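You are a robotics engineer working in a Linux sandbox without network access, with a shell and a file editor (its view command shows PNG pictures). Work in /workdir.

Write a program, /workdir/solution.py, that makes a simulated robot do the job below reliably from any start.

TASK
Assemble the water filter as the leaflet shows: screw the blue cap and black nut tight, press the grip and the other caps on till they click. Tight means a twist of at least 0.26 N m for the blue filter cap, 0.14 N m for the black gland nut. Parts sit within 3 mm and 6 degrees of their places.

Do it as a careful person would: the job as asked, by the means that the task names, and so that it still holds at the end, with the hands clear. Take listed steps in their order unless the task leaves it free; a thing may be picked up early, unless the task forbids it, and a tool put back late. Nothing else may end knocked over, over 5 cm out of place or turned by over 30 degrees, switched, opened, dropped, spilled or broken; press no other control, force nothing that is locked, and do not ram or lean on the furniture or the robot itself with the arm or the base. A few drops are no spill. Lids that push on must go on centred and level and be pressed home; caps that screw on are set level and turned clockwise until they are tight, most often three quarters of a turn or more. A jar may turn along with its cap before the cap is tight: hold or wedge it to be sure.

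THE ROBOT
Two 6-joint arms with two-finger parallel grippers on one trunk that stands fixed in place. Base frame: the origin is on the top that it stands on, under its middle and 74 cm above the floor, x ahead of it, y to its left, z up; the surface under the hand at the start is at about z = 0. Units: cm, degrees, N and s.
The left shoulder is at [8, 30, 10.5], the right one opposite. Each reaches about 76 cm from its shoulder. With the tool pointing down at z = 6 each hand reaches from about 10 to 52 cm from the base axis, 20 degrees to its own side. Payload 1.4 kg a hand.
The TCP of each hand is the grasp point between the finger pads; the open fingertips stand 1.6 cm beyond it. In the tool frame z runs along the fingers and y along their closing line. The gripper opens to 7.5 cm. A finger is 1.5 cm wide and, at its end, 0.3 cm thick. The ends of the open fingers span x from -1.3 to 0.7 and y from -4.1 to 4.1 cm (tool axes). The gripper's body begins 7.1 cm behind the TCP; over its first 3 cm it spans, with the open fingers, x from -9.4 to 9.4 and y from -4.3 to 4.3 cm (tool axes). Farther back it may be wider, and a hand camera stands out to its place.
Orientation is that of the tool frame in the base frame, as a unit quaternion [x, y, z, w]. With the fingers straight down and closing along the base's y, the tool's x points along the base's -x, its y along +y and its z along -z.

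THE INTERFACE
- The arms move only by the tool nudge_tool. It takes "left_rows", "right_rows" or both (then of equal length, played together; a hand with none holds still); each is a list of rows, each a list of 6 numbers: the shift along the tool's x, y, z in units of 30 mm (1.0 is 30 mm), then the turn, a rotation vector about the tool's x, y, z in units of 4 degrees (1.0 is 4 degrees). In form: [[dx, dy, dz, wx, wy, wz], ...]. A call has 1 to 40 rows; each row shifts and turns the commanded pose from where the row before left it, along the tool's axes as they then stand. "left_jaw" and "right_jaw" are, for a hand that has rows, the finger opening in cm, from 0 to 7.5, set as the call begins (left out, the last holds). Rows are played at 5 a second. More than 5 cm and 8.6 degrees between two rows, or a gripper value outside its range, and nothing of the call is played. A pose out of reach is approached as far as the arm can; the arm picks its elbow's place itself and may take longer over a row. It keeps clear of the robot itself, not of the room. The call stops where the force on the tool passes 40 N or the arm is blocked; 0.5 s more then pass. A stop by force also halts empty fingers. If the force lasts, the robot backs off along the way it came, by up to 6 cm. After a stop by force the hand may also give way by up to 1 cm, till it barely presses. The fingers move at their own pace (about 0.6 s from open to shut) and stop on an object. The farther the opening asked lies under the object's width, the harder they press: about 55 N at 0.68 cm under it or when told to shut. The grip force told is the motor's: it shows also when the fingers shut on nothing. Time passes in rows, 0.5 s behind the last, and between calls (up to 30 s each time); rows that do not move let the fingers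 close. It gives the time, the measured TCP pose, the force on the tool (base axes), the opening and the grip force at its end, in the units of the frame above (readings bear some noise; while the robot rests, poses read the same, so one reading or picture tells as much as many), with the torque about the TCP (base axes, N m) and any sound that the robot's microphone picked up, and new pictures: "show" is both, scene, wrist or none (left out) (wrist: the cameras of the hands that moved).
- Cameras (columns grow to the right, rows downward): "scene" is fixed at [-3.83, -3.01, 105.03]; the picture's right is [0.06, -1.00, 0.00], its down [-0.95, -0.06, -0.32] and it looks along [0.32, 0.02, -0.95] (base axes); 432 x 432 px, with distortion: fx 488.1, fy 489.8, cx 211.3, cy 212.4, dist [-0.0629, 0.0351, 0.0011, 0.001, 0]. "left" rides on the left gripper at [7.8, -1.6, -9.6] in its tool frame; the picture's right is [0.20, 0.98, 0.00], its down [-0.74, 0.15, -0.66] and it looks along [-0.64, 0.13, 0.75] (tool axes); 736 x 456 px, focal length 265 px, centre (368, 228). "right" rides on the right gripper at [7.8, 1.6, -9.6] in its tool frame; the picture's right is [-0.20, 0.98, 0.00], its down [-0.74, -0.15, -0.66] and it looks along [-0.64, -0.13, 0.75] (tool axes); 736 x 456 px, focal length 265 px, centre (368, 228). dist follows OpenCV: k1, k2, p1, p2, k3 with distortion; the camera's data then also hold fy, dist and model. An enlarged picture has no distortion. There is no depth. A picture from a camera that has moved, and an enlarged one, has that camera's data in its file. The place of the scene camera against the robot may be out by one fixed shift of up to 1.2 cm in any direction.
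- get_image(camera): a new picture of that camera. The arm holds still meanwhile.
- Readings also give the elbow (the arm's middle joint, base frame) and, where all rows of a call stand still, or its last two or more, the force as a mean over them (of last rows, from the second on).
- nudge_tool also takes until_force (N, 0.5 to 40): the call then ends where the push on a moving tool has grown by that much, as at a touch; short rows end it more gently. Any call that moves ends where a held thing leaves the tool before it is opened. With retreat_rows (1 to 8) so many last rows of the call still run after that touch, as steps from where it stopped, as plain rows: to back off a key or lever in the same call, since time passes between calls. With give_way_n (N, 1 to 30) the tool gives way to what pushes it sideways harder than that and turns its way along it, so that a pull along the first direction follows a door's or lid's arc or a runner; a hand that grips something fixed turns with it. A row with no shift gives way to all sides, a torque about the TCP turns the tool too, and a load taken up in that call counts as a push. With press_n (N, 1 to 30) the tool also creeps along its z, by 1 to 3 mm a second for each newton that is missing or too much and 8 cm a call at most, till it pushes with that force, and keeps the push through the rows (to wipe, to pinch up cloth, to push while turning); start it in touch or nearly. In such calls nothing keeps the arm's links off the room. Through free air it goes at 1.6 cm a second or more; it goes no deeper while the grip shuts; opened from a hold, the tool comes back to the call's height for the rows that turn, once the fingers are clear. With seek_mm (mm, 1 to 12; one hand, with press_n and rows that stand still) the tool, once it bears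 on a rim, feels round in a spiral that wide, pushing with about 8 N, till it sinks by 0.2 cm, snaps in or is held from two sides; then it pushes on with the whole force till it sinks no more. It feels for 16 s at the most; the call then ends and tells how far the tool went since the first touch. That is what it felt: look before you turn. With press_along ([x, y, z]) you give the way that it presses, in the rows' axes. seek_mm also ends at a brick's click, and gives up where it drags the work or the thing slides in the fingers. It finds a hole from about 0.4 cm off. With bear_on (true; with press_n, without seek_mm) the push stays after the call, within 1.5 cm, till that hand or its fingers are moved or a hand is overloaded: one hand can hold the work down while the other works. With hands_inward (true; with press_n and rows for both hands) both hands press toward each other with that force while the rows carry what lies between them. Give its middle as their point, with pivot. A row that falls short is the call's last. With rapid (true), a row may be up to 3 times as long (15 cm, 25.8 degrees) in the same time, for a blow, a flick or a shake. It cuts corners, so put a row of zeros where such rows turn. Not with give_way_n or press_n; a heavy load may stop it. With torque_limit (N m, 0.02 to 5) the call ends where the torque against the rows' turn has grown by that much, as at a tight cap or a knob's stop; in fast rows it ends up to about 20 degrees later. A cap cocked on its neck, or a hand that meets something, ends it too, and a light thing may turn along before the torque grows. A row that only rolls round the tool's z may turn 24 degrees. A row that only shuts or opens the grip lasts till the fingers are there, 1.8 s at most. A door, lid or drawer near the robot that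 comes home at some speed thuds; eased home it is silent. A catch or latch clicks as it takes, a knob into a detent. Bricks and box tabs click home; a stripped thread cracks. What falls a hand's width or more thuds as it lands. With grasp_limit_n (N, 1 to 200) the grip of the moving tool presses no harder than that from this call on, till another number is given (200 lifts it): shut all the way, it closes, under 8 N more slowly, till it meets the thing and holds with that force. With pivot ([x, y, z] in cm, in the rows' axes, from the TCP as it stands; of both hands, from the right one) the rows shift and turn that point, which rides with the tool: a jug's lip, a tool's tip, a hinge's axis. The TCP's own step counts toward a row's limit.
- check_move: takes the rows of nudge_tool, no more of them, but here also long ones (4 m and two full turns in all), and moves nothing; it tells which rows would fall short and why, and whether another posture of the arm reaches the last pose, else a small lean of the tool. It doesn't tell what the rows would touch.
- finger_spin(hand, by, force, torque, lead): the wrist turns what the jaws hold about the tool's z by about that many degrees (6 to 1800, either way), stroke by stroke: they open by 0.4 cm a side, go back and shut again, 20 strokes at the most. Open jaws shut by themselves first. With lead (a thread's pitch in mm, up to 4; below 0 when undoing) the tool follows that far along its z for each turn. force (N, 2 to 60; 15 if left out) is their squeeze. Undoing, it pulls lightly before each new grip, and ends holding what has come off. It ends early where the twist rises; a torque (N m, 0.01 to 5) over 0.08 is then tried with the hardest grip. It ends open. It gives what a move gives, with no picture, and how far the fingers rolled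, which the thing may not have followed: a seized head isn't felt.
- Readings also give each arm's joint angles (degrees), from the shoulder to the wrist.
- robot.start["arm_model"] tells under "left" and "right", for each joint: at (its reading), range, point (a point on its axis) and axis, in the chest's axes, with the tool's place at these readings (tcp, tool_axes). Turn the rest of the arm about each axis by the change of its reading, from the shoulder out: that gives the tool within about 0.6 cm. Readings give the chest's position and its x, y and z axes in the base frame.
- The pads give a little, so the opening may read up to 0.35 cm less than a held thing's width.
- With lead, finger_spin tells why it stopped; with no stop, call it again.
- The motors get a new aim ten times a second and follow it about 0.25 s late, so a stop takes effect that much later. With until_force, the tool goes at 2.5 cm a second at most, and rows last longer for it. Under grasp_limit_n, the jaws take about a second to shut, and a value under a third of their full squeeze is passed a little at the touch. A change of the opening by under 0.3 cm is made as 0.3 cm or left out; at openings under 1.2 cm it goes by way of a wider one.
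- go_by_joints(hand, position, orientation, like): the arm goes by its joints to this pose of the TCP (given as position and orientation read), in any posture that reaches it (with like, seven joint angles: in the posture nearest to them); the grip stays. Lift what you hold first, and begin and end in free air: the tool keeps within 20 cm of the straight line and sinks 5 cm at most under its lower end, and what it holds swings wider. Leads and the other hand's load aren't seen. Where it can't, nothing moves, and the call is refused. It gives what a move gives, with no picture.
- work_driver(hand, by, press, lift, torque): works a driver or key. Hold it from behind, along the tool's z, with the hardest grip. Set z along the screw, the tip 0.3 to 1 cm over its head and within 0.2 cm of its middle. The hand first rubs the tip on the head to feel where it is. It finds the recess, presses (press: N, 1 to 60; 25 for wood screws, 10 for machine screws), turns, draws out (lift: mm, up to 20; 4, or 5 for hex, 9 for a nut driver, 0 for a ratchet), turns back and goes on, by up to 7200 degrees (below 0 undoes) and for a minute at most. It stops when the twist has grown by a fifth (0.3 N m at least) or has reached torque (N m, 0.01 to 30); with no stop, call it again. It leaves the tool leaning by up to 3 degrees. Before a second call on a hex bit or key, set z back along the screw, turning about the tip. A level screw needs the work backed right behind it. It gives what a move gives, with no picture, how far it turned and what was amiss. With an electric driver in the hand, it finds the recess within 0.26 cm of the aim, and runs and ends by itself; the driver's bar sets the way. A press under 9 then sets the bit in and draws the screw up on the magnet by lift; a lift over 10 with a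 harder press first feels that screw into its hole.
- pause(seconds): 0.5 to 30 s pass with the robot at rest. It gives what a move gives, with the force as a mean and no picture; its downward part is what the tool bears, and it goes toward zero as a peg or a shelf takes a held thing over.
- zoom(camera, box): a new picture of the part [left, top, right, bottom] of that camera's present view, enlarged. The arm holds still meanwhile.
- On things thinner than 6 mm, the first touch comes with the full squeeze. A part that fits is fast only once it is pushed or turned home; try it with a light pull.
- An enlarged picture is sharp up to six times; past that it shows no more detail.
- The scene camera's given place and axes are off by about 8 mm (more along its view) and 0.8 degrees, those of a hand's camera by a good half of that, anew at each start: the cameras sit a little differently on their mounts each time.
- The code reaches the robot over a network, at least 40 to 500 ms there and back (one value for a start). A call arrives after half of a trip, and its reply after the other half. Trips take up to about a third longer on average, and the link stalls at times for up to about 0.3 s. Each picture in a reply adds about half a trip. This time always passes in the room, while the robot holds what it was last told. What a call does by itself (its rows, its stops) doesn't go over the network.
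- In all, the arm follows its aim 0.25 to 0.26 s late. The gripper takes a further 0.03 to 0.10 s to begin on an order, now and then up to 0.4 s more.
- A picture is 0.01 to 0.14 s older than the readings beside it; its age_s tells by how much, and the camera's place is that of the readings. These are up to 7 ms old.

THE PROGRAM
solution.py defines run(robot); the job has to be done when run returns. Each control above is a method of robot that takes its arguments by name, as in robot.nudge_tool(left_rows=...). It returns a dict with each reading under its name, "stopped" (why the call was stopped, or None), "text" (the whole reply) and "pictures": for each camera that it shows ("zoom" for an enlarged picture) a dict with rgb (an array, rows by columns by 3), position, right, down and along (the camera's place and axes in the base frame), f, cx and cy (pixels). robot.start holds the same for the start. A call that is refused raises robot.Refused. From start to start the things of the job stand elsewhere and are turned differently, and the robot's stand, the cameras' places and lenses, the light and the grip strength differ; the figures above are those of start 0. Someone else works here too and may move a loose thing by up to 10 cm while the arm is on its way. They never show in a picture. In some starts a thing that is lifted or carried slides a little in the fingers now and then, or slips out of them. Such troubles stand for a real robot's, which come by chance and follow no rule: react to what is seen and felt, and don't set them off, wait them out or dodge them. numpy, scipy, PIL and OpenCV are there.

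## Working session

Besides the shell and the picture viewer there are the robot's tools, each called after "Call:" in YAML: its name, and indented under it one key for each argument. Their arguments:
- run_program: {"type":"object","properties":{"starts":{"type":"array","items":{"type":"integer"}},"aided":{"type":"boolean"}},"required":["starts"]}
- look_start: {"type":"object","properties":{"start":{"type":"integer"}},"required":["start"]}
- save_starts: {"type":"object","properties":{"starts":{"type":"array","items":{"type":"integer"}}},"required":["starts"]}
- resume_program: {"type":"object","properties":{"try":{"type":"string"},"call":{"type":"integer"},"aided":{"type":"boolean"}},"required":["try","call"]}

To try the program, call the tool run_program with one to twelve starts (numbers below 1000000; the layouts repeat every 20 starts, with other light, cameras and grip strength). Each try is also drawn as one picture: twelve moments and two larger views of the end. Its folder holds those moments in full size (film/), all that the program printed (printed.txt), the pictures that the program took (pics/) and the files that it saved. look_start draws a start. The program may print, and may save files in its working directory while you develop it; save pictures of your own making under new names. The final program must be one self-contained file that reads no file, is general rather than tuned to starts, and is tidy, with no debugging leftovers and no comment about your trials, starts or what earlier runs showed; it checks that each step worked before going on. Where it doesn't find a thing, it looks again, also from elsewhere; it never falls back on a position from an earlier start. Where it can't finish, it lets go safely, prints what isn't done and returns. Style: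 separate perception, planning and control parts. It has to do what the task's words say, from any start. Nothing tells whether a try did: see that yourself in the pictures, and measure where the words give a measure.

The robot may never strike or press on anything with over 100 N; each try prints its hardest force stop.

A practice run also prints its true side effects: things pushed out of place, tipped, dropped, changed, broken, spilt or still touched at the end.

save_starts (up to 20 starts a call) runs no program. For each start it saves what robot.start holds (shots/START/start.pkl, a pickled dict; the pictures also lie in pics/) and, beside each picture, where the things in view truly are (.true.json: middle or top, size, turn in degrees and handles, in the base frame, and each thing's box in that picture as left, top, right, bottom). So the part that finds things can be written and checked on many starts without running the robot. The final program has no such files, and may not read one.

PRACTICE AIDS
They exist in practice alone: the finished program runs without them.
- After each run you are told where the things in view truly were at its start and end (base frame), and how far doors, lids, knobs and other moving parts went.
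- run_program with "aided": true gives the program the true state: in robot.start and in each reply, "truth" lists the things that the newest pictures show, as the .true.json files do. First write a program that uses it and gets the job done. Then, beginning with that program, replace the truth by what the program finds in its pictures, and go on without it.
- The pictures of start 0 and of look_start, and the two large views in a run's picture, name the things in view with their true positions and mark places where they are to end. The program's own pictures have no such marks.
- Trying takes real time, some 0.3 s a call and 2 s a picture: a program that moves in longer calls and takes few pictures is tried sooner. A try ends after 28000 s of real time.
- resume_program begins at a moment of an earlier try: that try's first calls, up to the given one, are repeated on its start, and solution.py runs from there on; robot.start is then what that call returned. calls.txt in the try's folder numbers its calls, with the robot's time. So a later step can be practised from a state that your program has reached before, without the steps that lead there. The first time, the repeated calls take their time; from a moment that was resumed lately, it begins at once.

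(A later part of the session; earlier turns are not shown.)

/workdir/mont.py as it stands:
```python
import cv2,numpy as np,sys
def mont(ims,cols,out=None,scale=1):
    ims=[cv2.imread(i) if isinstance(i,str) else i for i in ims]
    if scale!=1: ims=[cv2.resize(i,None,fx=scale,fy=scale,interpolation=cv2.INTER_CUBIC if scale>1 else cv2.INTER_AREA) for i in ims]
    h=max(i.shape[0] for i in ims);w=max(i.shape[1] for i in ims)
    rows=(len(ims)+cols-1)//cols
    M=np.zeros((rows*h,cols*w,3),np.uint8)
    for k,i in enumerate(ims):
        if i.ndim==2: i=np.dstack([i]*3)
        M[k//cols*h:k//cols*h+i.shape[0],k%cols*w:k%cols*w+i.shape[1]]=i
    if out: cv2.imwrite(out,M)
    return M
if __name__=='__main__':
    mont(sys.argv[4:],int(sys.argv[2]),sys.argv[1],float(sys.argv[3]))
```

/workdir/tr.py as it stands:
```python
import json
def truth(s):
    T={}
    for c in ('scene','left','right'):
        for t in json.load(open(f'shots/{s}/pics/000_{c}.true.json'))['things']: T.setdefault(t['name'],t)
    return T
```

View /workdir/v/a.png

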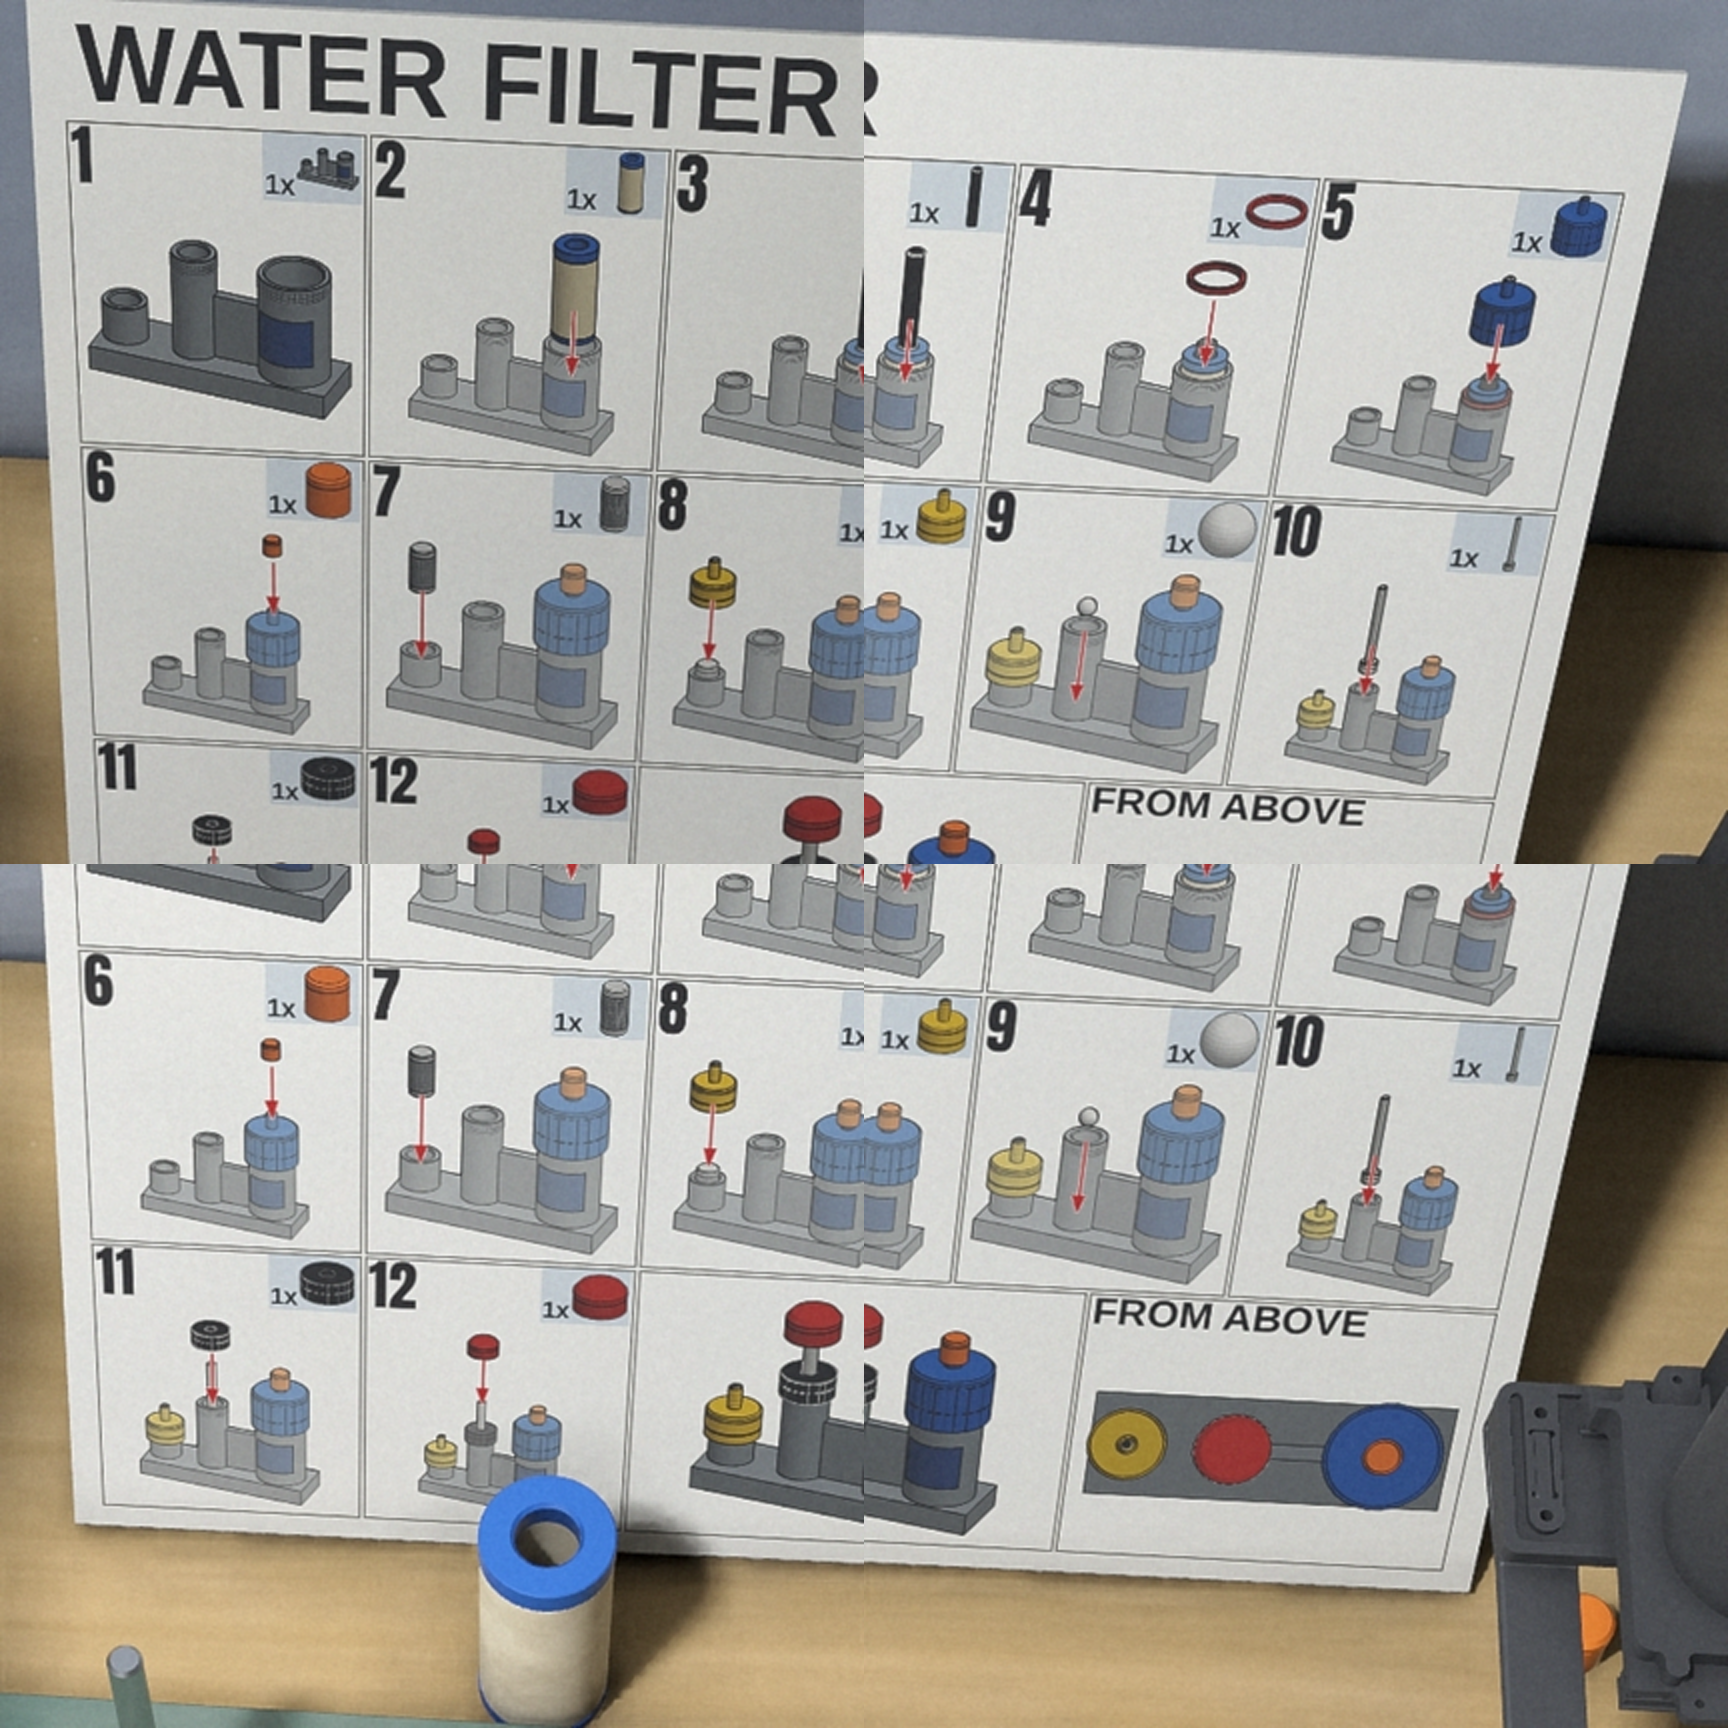

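View /workdir/v/b.png

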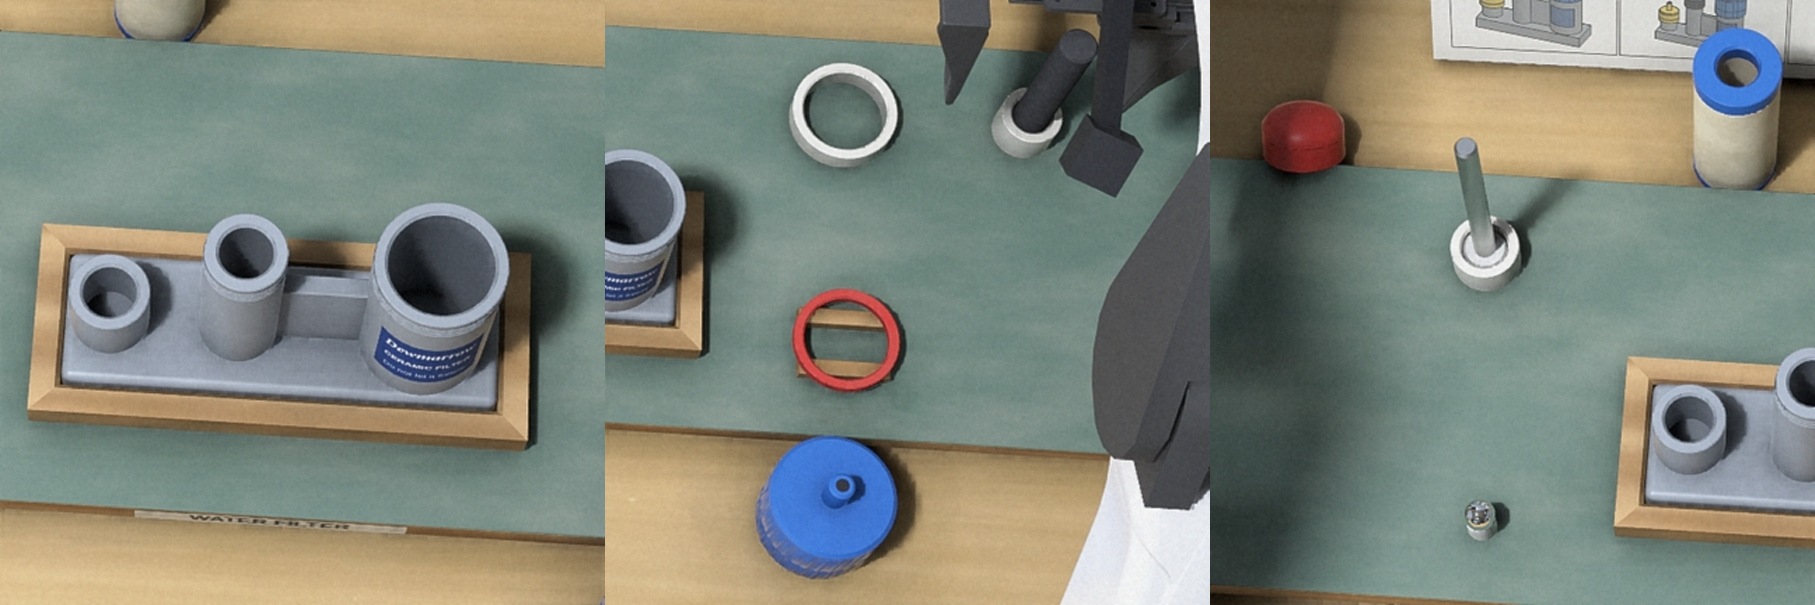

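View /workdir/v/c.png

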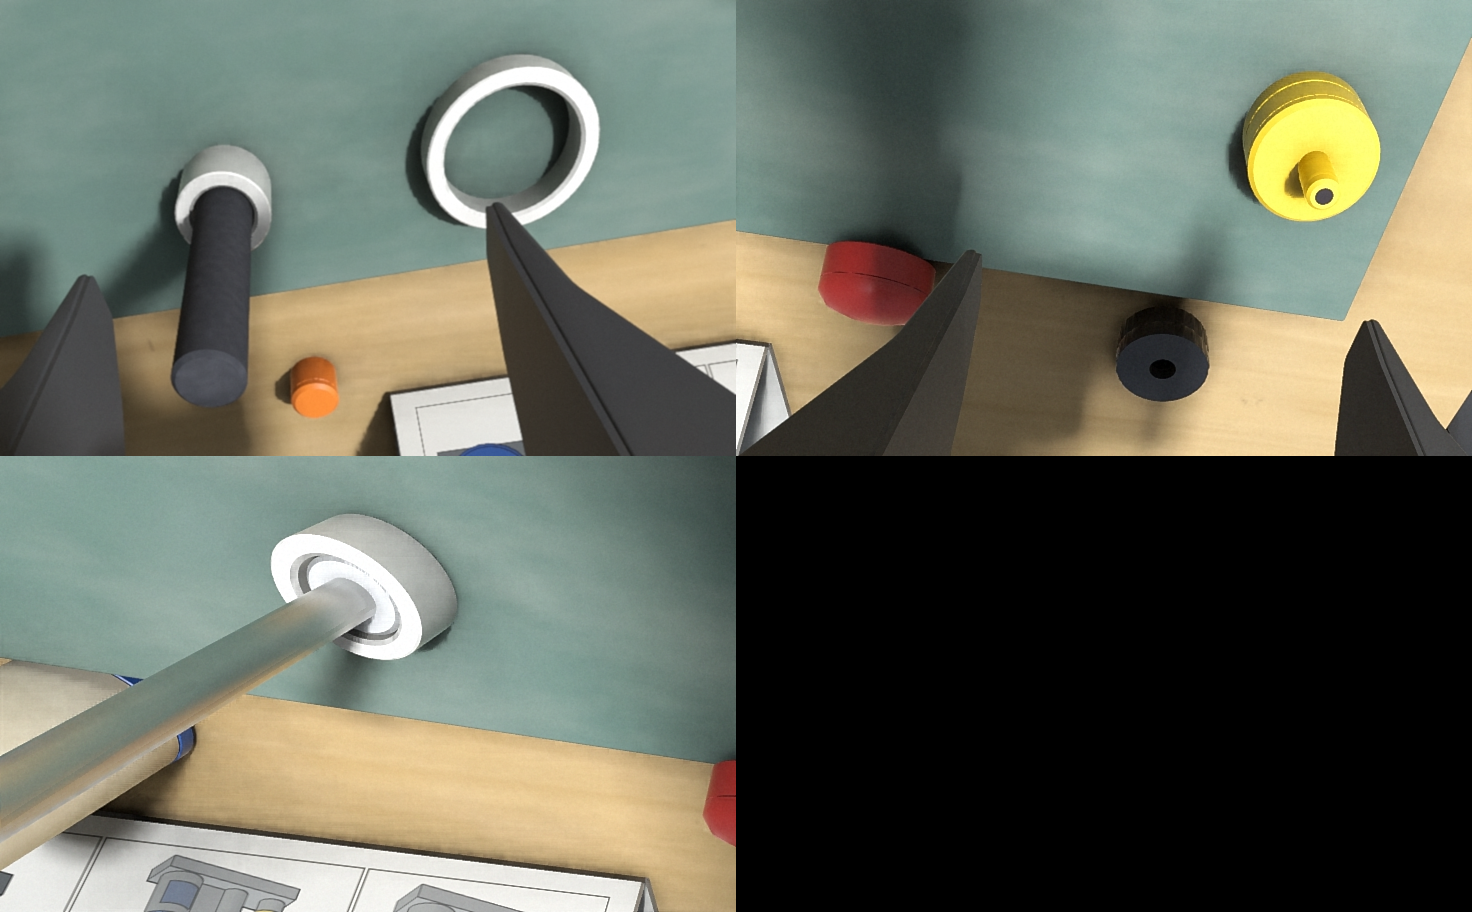

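```bash
cd /workdir
python3 - <<'E'
import pickle,numpy as np
for s in range(20):
    d=pickle.load(open(f'shots/{s}/start.pkl','rb'))
    m=d['arm_model']['left']
    p=d['pictures']
    print(s,d['chest position'],d['left_position'],d['right_position'],m['point'][0],[ (p[c]['f'],p[c].get('dist'),p[c]['rgb'].shape[:2]) for c in('left','right')],p['scene']['position'],p['scene']['f'])
E
cat > kin.py <<'E'
import numpy as np
from scipy.spatial.transform import Rotation as Rot
def rot(v): return Rot.from_rotvec(v).as_matrix()
class Kin:
    def __init__(s,start,side):
        m=start['arm_model'][side]; k=[0,1,3,4,5,6]
        C=np.array(start['chest axes']).T; c=np.array(start['chest position'])
        s.at=np.radians(np.array(m['at'])[k]); s.rng=np.radians(np.array(m['range'])[k])
        s.pt=np.array(m['point'])[k]@C.T+c; s.ax=np.array(m['axis'])[k]@C.T
        s.ax/=np.linalg.norm(s.ax,axis=1)[:,None]
        s.T0=np.eye(4); s.T0[:3,:3]=Rot.from_matrix(C@np.array(m['tool_axes']).T).as_matrix(); s.T0[:3,3]=C@np.array(m['tcp'])+c
    def fk(s,q,jac=False):
        T=np.eye(4);A=[];P=[]
        for i in range(6):
            A.append(T[:3,:3]@s.ax[i]);P.append(T[:3,:3]@s.pt[i]+T[:3,3])
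            R=rot(s.ax[i]*(q[i]-s.at[i]));M=np.eye(4);M[:3,:3]=R;M[:3,3]=s.pt[i]-R@s.pt[i];T=T@M
        T=T@s.T0
        if jac:
            A=np.array(A);P=np.array(P)
            return T,np.vstack([np.cross(A,T[:3,3]-P).T,A.T]),P
        return T
    def ik(s,G,q=None):
        q=s.at.copy() if q is None else q.copy()
        for i in range(60):
            T,J,_=s.fk(q,True)
            e=np.r_[G[:3,3]-T[:3,3],20*Rot.from_matrix(G[:3,:3]@T[:3,:3].T).as_rotvec()]
            if np.linalg.norm(e)<.02: return q
            J=J*np.array([1,1,1,20,20,20])[:,None]
            d=np.linalg.solve(J.T@J+1*np.eye(6),J.T@e); d*=min(1,.4/np.abs(d).max())
            q=np.clip(q+d,s.rng[:,0],s.rng[:,1])
        return None
E
python3 - <<'E'
import pickle,numpy as np
from kin import *
d=pickle.load(open('shots/0/start.pkl','rb'))
K=Kin(d,'left')
D=np.diag([-1,1,-1.])
for pitch in (0,15,30,45,60,75,90,-20,-40):
    print('pitch',pitch)
    for z in (2,8,14,18,22,26,32):
        ok=[]
        for r in range(8,72,2):
            G=np.eye(4);G[:3,:3]=rot([0,-np.radians(pitch),0])@D;G[:3,3]=[6+r,30,z]
            if K.ik(G) is not None: ok.append(r)
        print('  z',z,(ok[0],ok[-1]) if ok else None,end='')
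    print()
E
```

```text
0 [0.02, -0.01, 10.48] [39.82, 29.73, 13.61] [39.89, -29.75, 13.08] [6.0, 30.0, -4.09] [(265.0, None, (456, 736)), (265.0, None, (456, 736))] [ -3.83  -3.01 105.03] 488.1
1 [0.02, -0.0, 10.5] [39.96, 29.71, 11.09] [39.77, -29.73, 13.09] [6.0, 30.0, -4.09] [(265.0, None, (456, 736)), (265.0, None, (456, 736))] [-38.17  67.14 106.96] 542.5
2 [-0.02, -0.01, 10.5] [39.87, 29.72, 12.57] [23.28, -49.81, 13.09] [6.0, 30.0, -4.09] [(265.0, None, (456, 736)), (265.0, None, (456, 736))] [-15.16  64.61 104.53] 542.5
3 [0.0, 0.0, 10.51] [39.67, 29.73, 13.21] [39.76, -29.74, 13.1] [6.0, 30.0, -4.09] [(265.0, None, (456, 736)), (265.0, None, (456, 736))] [-13.42 -63.19 117.98] 542.5
4 [0.01, 0.0, 10.49] [39.93, 29.77, 11.77] [39.78, -29.75, 13.12] [6.0, 30.0, -4.09] [(265.0, None, (456, 736)), (265.0, None, (456, 736))] [-34.65  74.58  94.73] 542.5
5 [0.01, -0.01, 10.51] [40.0, 29.73, 11.6] [39.85, -29.8, 13.12] [6.0, 30.0, -4.09] [(265.0, None, (456, 736)), (265.0, None, (456, 736))] [ -2.18  65.33 113.22] 542.5
6 [0.01, 0.0, 10.51] [39.98, 29.75, 12.02] [39.93, -29.79, 13.08] [6.0, 30.0, -4.09] [(265.0, None, (456, 736)), (265.0, None, (456, 736))] [-37.11  78.56  89.92] 542.5
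7 [-0.0, 0.01, 10.51] [39.88, 29.75, 12.49] [39.92, -29.77, 13.11] [6.0, 30.0, -4.09] [(265.0, None, (456, 736)), (265.0, None, (456, 736))] [-46.77 141.69  81.97] 542.5
8 [-0.02, -0.0, 10.5] [39.93, 29.77, 11.33] [39.9, -29.72, 13.08] [6.0, 30.0, -4.09] [(265.0, None, (456, 736)), (265.0, None, (456, 736))] [-18.65  36.51  87.87] 462.0
9 [-0.01, 0.01, 10.51] [39.94, 29.69, 12.07] [39.88, -29.76, 13.1] [6.0, 30.0, -4.09] [(265.0, None, (456, 736)), (265.0, None, (456, 736))] [ 10.15   1.08 105.8 ] 445.9
10 [0.0, -0.01, 10.51] [39.91, 29.73, 12.28] [40.0, -29.74, 13.09] [6.0, 30.0, -4.09] [(265.0, None, (456, 736)), (265.0, None, (456, 736))] [-14.77 -70.5  123.35] 542.5
11 [-0.0, 0.01, 10.51] [39.82, 29.7, 13.16] [39.77, -29.74, 13.09] [6.0, 30.0, -4.09] [(265.0, None, (456, 736)), (265.0, None, (456, 736))] [-19.87 -55.84 117.64] 542.5
12 [-0.01, -0.0, 10.5] [39.81, 29.72, 13.34] [39.93, -29.72, 13.08] [6.0, 30.0, -4.09] [(265.0, None, (456, 736)), (265.0, None, (456, 736))] [-64.54 -84.75  44.32] 542.5
13 [0.01, 0.02, 10.5] [39.88, 29.73, 12.86] [39.84, -29.75, 13.1] [6.0, 30.0, -4.09] [(265.0, None, (456, 736)), (265.0, None, (456, 736))] [ -5.74  83.58 108.98] 542.5
14 [0.02, -0.01, 10.49] [39.91, 29.77, 13.17] [39.9, -29.78, 13.08] [6.0, 30.0, -4.09] [(265.0, None, (456, 736)), (265.0, None, (456, 736))] [-28.23 -79.28 152.96] 542.5
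15 [-0.0, -0.02, 10.5] [39.96, 29.73, 11.88] [39.82, -29.78, 13.1] [6.0, 30.0, -4.09] [(265.0, None, (456, 736)), (265.0, None, (456, 736))] [ -7.9  -67.05  73.4 ] 405.0
16 [-0.01, -0.01, 10.51] [39.87, 29.69, 13.21] [39.92, -29.77, 13.07] [6.0, 30.0, -4.09] [(265.0, None, (456, 736)), (265.0, None, (456, 736))] [-31.13 -97.85 145.65] 542.5
17 [0.01, -0.01, 10.48] [39.9, 29.73, 13.22] [22.54, -50.41, 13.17] [6.0, 30.0, -4.09] [(265.0, None, (456, 736)), (265.0, None, (456, 736))] [ -3.01 -50.71  93.79] 400.3
18 [0.01, 0.01, 10.5] [39.85, 29.72, 13.18] [39.91, -29.75, 13.1] [6.0, 30.0, -4.09] [(265.0, None, (456, 736)), (265.0, None, (456, 736))] [-32.5   78.34  89.8 ] 542.5
19 [0.0, -0.0, 10.5] [39.89, 29.73, 13.3] [39.75, -29.76, 13.12] [6.0, 30.0, -4.09] [(265.0, None, (456, 736)), (265.0, None, (456, 736))] [-32.65 -59.91  37.6 ] 413.4
pitch 0
  z 2 (8, 46)  z 8 (8, 42)  z 14 (10, 36)  z 18 (22, 22)  z 22 None  z 26 None  z 32 None
pitch 15
  z 2 (8, 52)  z 8 (8, 50)  z 14 (8, 46)  z 18 (10, 42)  z 22 (18, 36)  z 26 None  z 32 None
pitch 30
  z 2 (8, 58)  z 8 (8, 56)  z 14 (8, 54)  z 18 (8, 50)  z 22 (10, 48)  z 26 (16, 44)  z 32 None
pitch 45
  z 2 (14, 66)  z 8 (10, 64)  z 14 (8, 60)  z 18 (8, 58)  z 22 (8, 56)  z 26 (8, 52)  z 32 (14, 46)
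pitch 60
  z 2 (26, 70)  z 8 (18, 70)  z 14 (12, 68)  z 18 (8, 66)  z 22 (8, 64)  z 26 (8, 60)  z 32 (8, 56)
pitch 75
  z 2 (34, 70)  z 8 (28, 70)  z 14 (20, 70)  z 18 (18, 70)  z 22 (12, 70)  z 26 (8, 68)  z 32 (8, 64)
pitch 90
  z 2 (50, 70)  z 8 (38, 70)  z 14 (30, 70)  z 18 (24, 70)  z 22 (20, 70)  z 26 (18, 70)  z 32 (8, 70)
pitch -20
  z 2 (8, 34)  z 8 (8, 28)  z 14 None  z 18 None  z 22 None  z 26 None  z 32 None
pitch -40
  z 2 (8, 22)  z 8 (8, 12)  z 14 None  z 18 None  z 22 None  z 26 None  z 32 None
```

View /workdir/runs/003_start0/film.png

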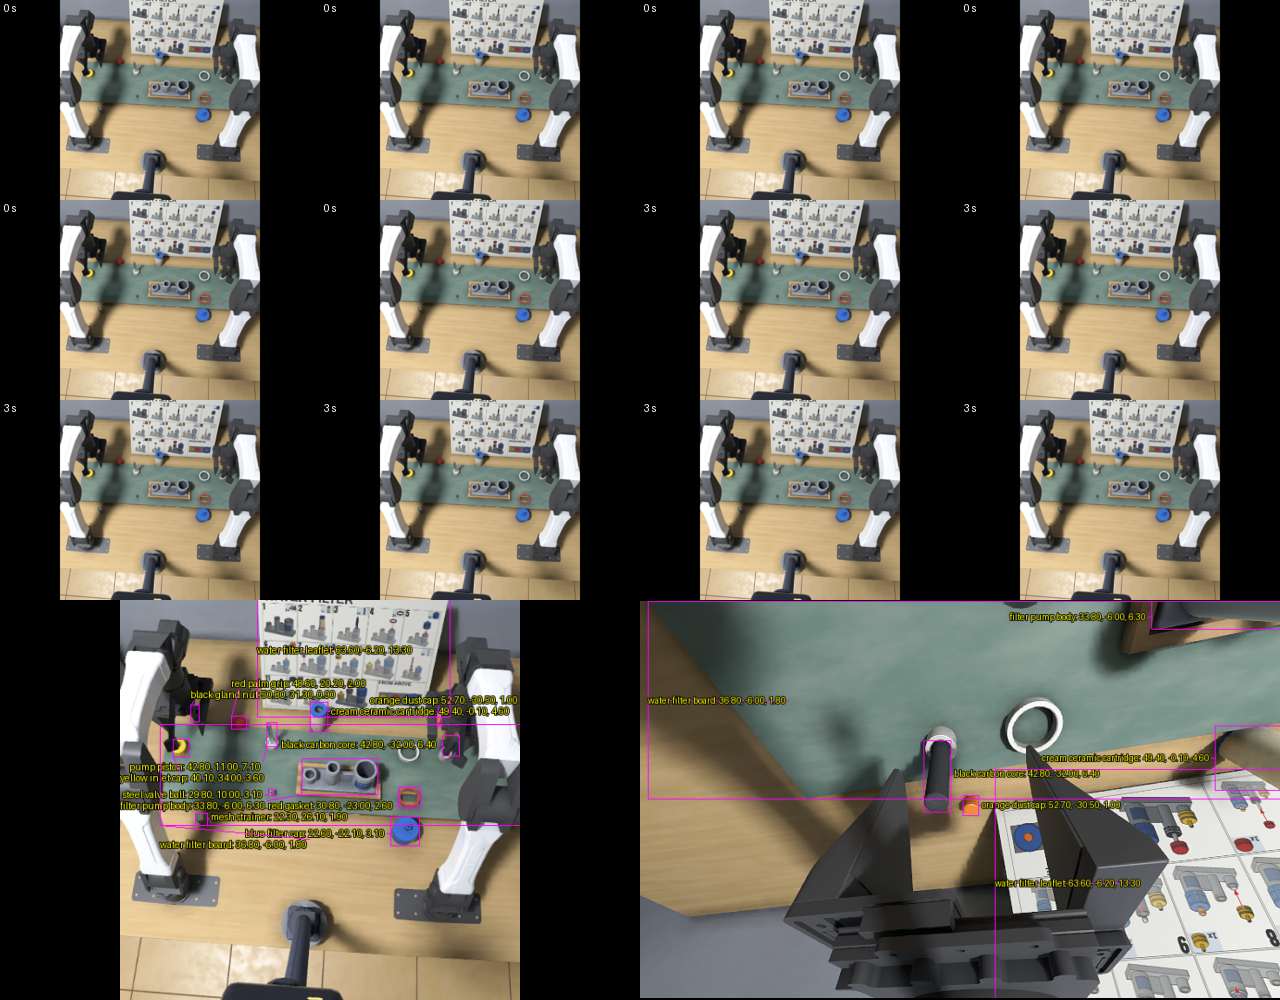

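```bash
cd /workdir && cat > solution.py <<'E'
import numpy as np, cv2, time
def run(robot):
    def P(tag,r):
        print(tag,r['time'],r['right_position'],r['right_orientation'],r['right_force'],r['right_torque'],r['right_joint angles'],r['stopped'],round(time.time()-t0,1))
    t0=time.time()
    P('start',robot.start)
    r=robot.nudge_tool(right_rows=[[0,0,-1,0,0,0]]);P('up3',r);print(r['text'])
    for i in range(2): P('zero',robot.nudge_tool(right_rows=[[0]*6]))
    r=robot.go_by_joints(hand='right',position=[32,-14,17],orientation=[0.0,0.9914,0,-0.1305]);P('goto',r);print(r['text'])
    r=robot.go_by_joints(hand='right',position=[32,-14,17],orientation=[0.0,0.9914,0,0.1305]);P('goto',r);print(r['text'])
    for i in range(2): P('zero',robot.nudge_tool(right_rows=[[0]*6]))
    for ax in range(3):
        for sg in (1,-1):
            for i in range(6):
                row=[0]*6;row[ax]=sg/30
                P(f'ax{ax} {sg}mm',robot.nudge_tool(right_rows=[row]))
    P('pause',robot.pause(seconds=2))
    print(robot.check_move(right_rows=[[0,0,-5,0,0,0]]))
    r=robot.get_image(camera='right');print(r.keys(),r['text'],time.time()-t0)
    r=robot.zoom(camera='right',box=[200,100,500,300]);print(time.time()-t0)
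E
```

```text
(no output)
```

Call:
run_program:
  starts: [0]

```text
start 0: the program crashed; ended at 3 s after 4 calls; force stops 0; side effects: none; picture: runs/004_start0/film.png
truly, at the start (base frame, cm): cream ceramic cartridge middle [49.4, -0.1, 4.6], turned -33.0 degrees; black carbon core middle [42.8, -32.0, 6.4], turned -90.0 degrees; red gasket middle [30.8, -23.0, 2.6], turned -90.0 degrees; mesh strainer middle [22.3, 26.1, 1.9], turned 99.0 degrees; steel valve ball middle [29.8, 10.0, 3.1], turned -90.0 degrees; pump piston middle [42.8, 11.0, 7.1], turned -90.0 degrees; blue filter cap middle [22.6, -22.1, 3.1], turned -160.0 degrees; orange dust cap middle [52.7, -30.5, 1.0], turned 100.0 degrees; yellow inlet cap middle [40.1, 34.0, 3.6], turned -39.0 degrees; black gland nut middle [50.8, 31.3, 0.9], turned -83.0 degrees; red palm grip middle [48.6, 20.2, 2.0], turned -18.0 degrees; filter pump body middle [33.8, -6.0, 6.3], turned -90.0 degrees; water filter board middle [36.8, -6.0, 1.8], turned -90.0 degrees; water filter leaflet middle [63.6, -6.2, 13.3], turned -89.0 degrees
truly, at the end (base frame, cm): cream ceramic cartridge middle [49.4, -0.1, 4.6], turned -33.0 degrees; black carbon core middle [42.8, -32.0, 6.4], turned -90.0 degrees; red gasket middle [30.8, -23.0, 2.6], turned -90.0 degrees; mesh strainer middle [22.3, 26.1, 1.9], turned 99.0 degrees; steel valve ball middle [29.8, 10.0, 3.1], turned -90.0 degrees; pump piston middle [42.8, 11.0, 7.1], turned -90.0 degrees; blue filter cap middle [22.6, -22.1, 3.1], turned -160.0 degrees; orange dust cap middle [52.7, -30.5, 1.0], turned 100.0 degrees; yellow inlet cap middle [40.1, 34.0, 3.6], turned -39.0 degrees; black gland nut middle [50.8, 31.3, 0.9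], turned -83.0 degrees; red palm grip middle [48.6, 20.2, 2.0], turned -18.0 degrees; filter pump body middle [33.8, -6.0, 6.3], turned -90.0 degrees; water filter board middle [36.8, -6.0, 1.8], turned -90.0 degrees; water filter leaflet middle [63.6, -6.2, 13.3], turned -89.0 degrees
start 0.0 [39.89, -29.75, 13.08] [0.003, 1.0, 0.003, 0.003] [-0.6, 0.4, 0.2] [-0.01, 0.04, 0.02] [0.2, 24.8, 0.0, 72.9, 82.0, 89.7, 0.5] None 0.0
up3 0.9 [39.83, -29.69, 15.51] [0.002, 1.0, 0.003, 0.005] [-4.5, -0.6, -3.1] [-0.01, 0.0, 0.02] [0.3, 25.4, 0.0, 66.4, 87.7, 89.7, 0.5] None 0.9
time: 0.9
left_position: [39.82, 29.72, 13.61]
left_orientation: [-0.003, 1.0, -0.003, 0.0]
left_force: [-0.4, -0.8, 0.9]
left_torque: [0.01, -0.01, 0.0]
left_finger_gap: 7.5
left_finger_force: 0.0
left_joint angles: [0.3, 25.1, 0.0, 71.4, 83.5, 89.7, 0.5]
left_elbow: [19.23, 29.9, 34.4]
right_position: [39.83, -29.69, 15.51]
right_orientation: [0.002, 1.0, 0.003, 0.005]
right_force: [-4.5, -0.6, -3.1]
right_torque: [-0.01, 0.0, 0.02]
right_finger_gap: 7.5
right_finger_force: 0.0
right_joint angles: [0.3, 25.4, 0.0, 66.4, 87.7, 89.7, 0.5]
right_elbow: [19.3, -29.9, 34.4]
right hand out of reach, approached as far as the arm can: row 1 (row 1: joint 4 at its end (1 is at the shoulder); short by 0.5 cm and 0.0 degrees)
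right joints allow a turn about the tool's z of: [120.0, -120.0]
chest position: [0.02, -0.01, 10.48]
chest axes: [[1.0, 0.0, 0.0], [0.0, 1.0, 0.0], [0.0, 0.0, 1.0]]
zero 1.8 [39.84, -29.69, 15.52] [0.002, 1.0, 0.003, 0.005] [-3.4, 0.2, -1.8] [-0.01, -0.03, -0.01] [0.3, 25.4, 0.0, 66.4, 87.6, 89.7, 0.5] None 1.8
zero 2.7 [39.85, -29.69, 15.52] [0.002, 1.0, 0.003, 0.005] [-5.0, 0.4, -2.0] [0.02, -0.05, -0.02] [0.3, 25.4, 0.0, 66.4, 87.6, 89.7, 0.5] None 2.7
Traceback (most recent call last):
  File "solution.py", line 9, in run
    r=robot.go_by_joints(hand='right',position=[32,-14,17],orientation=[0.0,0.9914,0,-0.1305]);P('goto',r);print(r['text'])
Refused: it found no way there; nothing moved
```

```bash
cd /workdir && sed -i '/0.9914,0,-0.1305/d' solution.py && sed -i 's/;print(r\[.text.\])$//' solution.py && cat solution.py
```

```text
import numpy as np, cv2, time
def run(robot):
    def P(tag,r):
        print(tag,r['time'],r['right_position'],r['right_orientation'],r['right_force'],r['right_torque'],r['right_joint angles'],r['stopped'],round(time.time()-t0,1))
    t0=time.time()
    P('start',robot.start)
    r=robot.nudge_tool(right_rows=[[0,0,-1,0,0,0]]);P('up3',r)
    for i in range(2): P('zero',robot.nudge_tool(right_rows=[[0]*6]))
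    r=robot.go_by_joints(hand='right',position=[32,-14,17],orientation=[0.0,0.9914,0,0.1305]);P('goto',r)
    for i in range(2): P('zero',robot.nudge_tool(right_rows=[[0]*6]))
    for ax in range(3):
        for sg in (1,-1):
            for i in range(6):
                row=[0]*6;row[ax]=sg/30
                P(f'ax{ax} {sg}mm',robot.nudge_tool(right_rows=[row]))
    P('pause',robot.pause(seconds=2))
    print(robot.check_move(right_rows=[[0,0,-5,0,0,0]]))
    r=robot.get_image(camera='right');print(r.keys(),r['text'],time.time()-t0)
    r=robot.zoom(camera='right',box=[200,100,500,300]);print(time.time()-t0)
```

Call:
run_program:
  starts: [0]

```text
start 0: the program ran to its end; ended at 42 s after 46 calls; force stops 0; side effects: none; picture: runs/005_start0/film.png
truly, at the start (base frame, cm): cream ceramic cartridge middle [49.4, -0.1, 4.6], turned -33.0 degrees; black carbon core middle [42.8, -32.0, 6.4], turned -90.0 degrees; red gasket middle [30.8, -23.0, 2.6], turned -90.0 degrees; mesh strainer middle [22.3, 26.1, 1.9], turned 99.0 degrees; steel valve ball middle [29.8, 10.0, 3.1], turned -90.0 degrees; pump piston middle [42.8, 11.0, 7.1], turned -90.0 degrees; blue filter cap middle [22.6, -22.1, 3.1], turned -160.0 degrees; orange dust cap middle [52.7, -30.5, 1.0], turned 100.0 degrees; yellow inlet cap middle [40.1, 34.0, 3.6], turned -39.0 degrees; black gland nut middle [50.8, 31.3, 0.9], turned -83.0 degrees; red palm grip middle [48.6, 20.2, 2.0], turned -18.0 degrees; filter pump body middle [33.8, -6.0, 6.3], turned -90.0 degrees; water filter board middle [36.8, -6.0, 1.8], turned -90.0 degrees; water filter leaflet middle [63.6, -6.2, 13.3], turned -89.0 degrees
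truly, at the end (base frame, cm): cream ceramic cartridge middle [49.4, -0.1, 4.6], turned -33.0 degrees; black carbon core middle [42.8, -32.0, 6.4], turned -90.0 degrees; red gasket middle [30.8, -23.0, 2.6], turned -90.0 degrees; mesh strainer middle [22.3, 26.1, 1.9], turned 99.0 degrees; steel valve ball middle [29.8, 10.0, 3.1], turned -90.0 degrees; pump piston middle [42.8, 11.0, 7.1], turned -90.0 degrees; blue filter cap middle [22.6, -22.1, 3.1], turned -160.0 degrees; yellow inlet cap middle [40.1, 34.0, 3.6], turned -39.0 degrees; black gland nut middle [50.8, 31.3, 0.9], turned -83.0 degrees; red palm grip middle [48.6, 20.2, 2.0], turned -18.0 degrees; filter pump body middle [33.8, -6.0, 6.3], turned -90.0 degrees; water filter board middle [36.8, -6.0, 1.8], turned -90.0 degrees; water filter leaflet middle [63.6, -6.2, 13.3], turned -89.0 degrees
.0, 88.8, 73.9, 97.7, 30.9] None 26.4
ax2 1mm 29.3 [31.98, -14.01, 16.83] [0.002, 0.992, 0.0, 0.129] [1.3, 1.2, 1.5] [-0.01, 0.03, -0.04] [31.6, 4.5, 0.0, 89.1, 73.7, 97.7, 30.9] None 27.2
ax2 1mm 30.2 [31.97, -13.99, 16.72] [0.001, 0.992, 0.0, 0.128] [1.6, 1.7, 2.2] [0.02, 0.04, -0.05] [31.6, 4.5, 0.0, 89.4, 73.5, 97.7, 30.9] None 28.0
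ax2 1mm 31.1 [31.95, -13.97, 16.58] [0.001, 0.992, 0.0, 0.128] [1.6, 0.9, 1.6] [0.0, 0.04, 0.0] [31.6, 4.5, 0.0, 89.7, 73.3, 97.7, 30.9] None 28.8
ax2 1mm 32.0 [32.03, -13.99, 16.57] [0.001, 0.992, 0.0, 0.128] [0.5, 0.1, 0.8] [0.0, 0.06, -0.01] [31.6, 4.5, 0.0, 89.7, 73.1, 97.7, 30.9] None 29.7
ax2 1mm 32.9 [32.07, -13.96, 16.53] [0.002, 0.992, 0.001, 0.13] [-0.1, 0.3, 1.6] [0.0, 0.04, -0.05] [31.6, 4.5, 0.0, 89.8, 72.9, 97.7, 30.9] None 30.5
ax2 -1mm 33.8 [32.14, -13.89, 16.61] [0.001, 0.991, 0.002, 0.13] [-2.2, -1.9, -1.8] [0.01, 0.03, -0.01] [31.7, 4.6, 0.0, 89.6, 72.9, 97.7, 30.9] None 32.1
ax2 -1mm 34.7 [32.13, -13.91, 16.62] [0.001, 0.991, 0.002, 0.13] [1.3, 0.6, 1.6] [0.03, 0.02, -0.01] [31.6, 4.5, 0.0, 89.7, 72.9, 97.7, 30.9] None 32.9
ax2 -1mm 35.6 [32.15, -13.92, 16.66] [0.002, 0.991, 0.001, 0.13] [-0.7, -0.2, -2.2] [0.05, 0.01, -0.02] [31.6, 4.5, 0.0, 89.6, 72.9, 97.7, 30.9] None 33.7
ax2 -1mm 36.5 [32.11, -13.89, 16.67] [0.001, 0.991, 0.002, 0.13] [0.9, 0.8, -0.6] [0.05, -0.04, 0.01] [31.6, 4.5, 0.0, 89.6, 73.0, 97.7, 30.9] None 34.4
ax2 -1mm 37.4 [32.09, -13.9, 16.83] [0.001, 0.991, 0.002, 0.13] [0.0, 0.1, -0.8] [0.01, 0.01, 0.01] [31.6, 4.5, 0.0, 89.2, 73.4, 97.7, 30.9] None 35.1
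ax2 -1mm 38.3 [32.03, -13.92, 16.96] [0.001, 0.991, 0.002, 0.13] [0.9, 0.0, -2.7] [-0.02, -0.03, -0.04] [31.7, 4.5, 0.0, 88.9, 73.6, 97.7, 30.9] None 35.9
pause 41.0 [32.04, -13.92, 16.98] [0.001, 0.991, 0.002, 0.13] [-0.7, 0.2, -1.3] [0.06, 0.0, -0.02] [31.7, 4.5, 0.0, 88.9, 73.6, 97.7, 30.9] None 38.5
{'stopped': None, 'text': 'right hand would fall short: row 1 (row 1: joint 4 at its end (1 is at the shoulder); short by 9.1 cm and 0.0 degrees; no clear posture reaches the last pose from here; it does with the tool turned by [20.0, -21.0, 5.0] degrees about the base axes)', 'right hand would fall short': 'row 1 (row 1: joint 4 at its end (1 is at the shoulder); short by 9.1 cm and 0.0 degrees; no clear posture reaches the last pose from here; it does with the tool turned by [20.0, -21.0, 5.0] degrees about the base axes)', 'pictures': {}}
dict_keys(['stopped', 'text', 'taken', 'pictures']) taken 40.520034313201904
42.00463819503784
```

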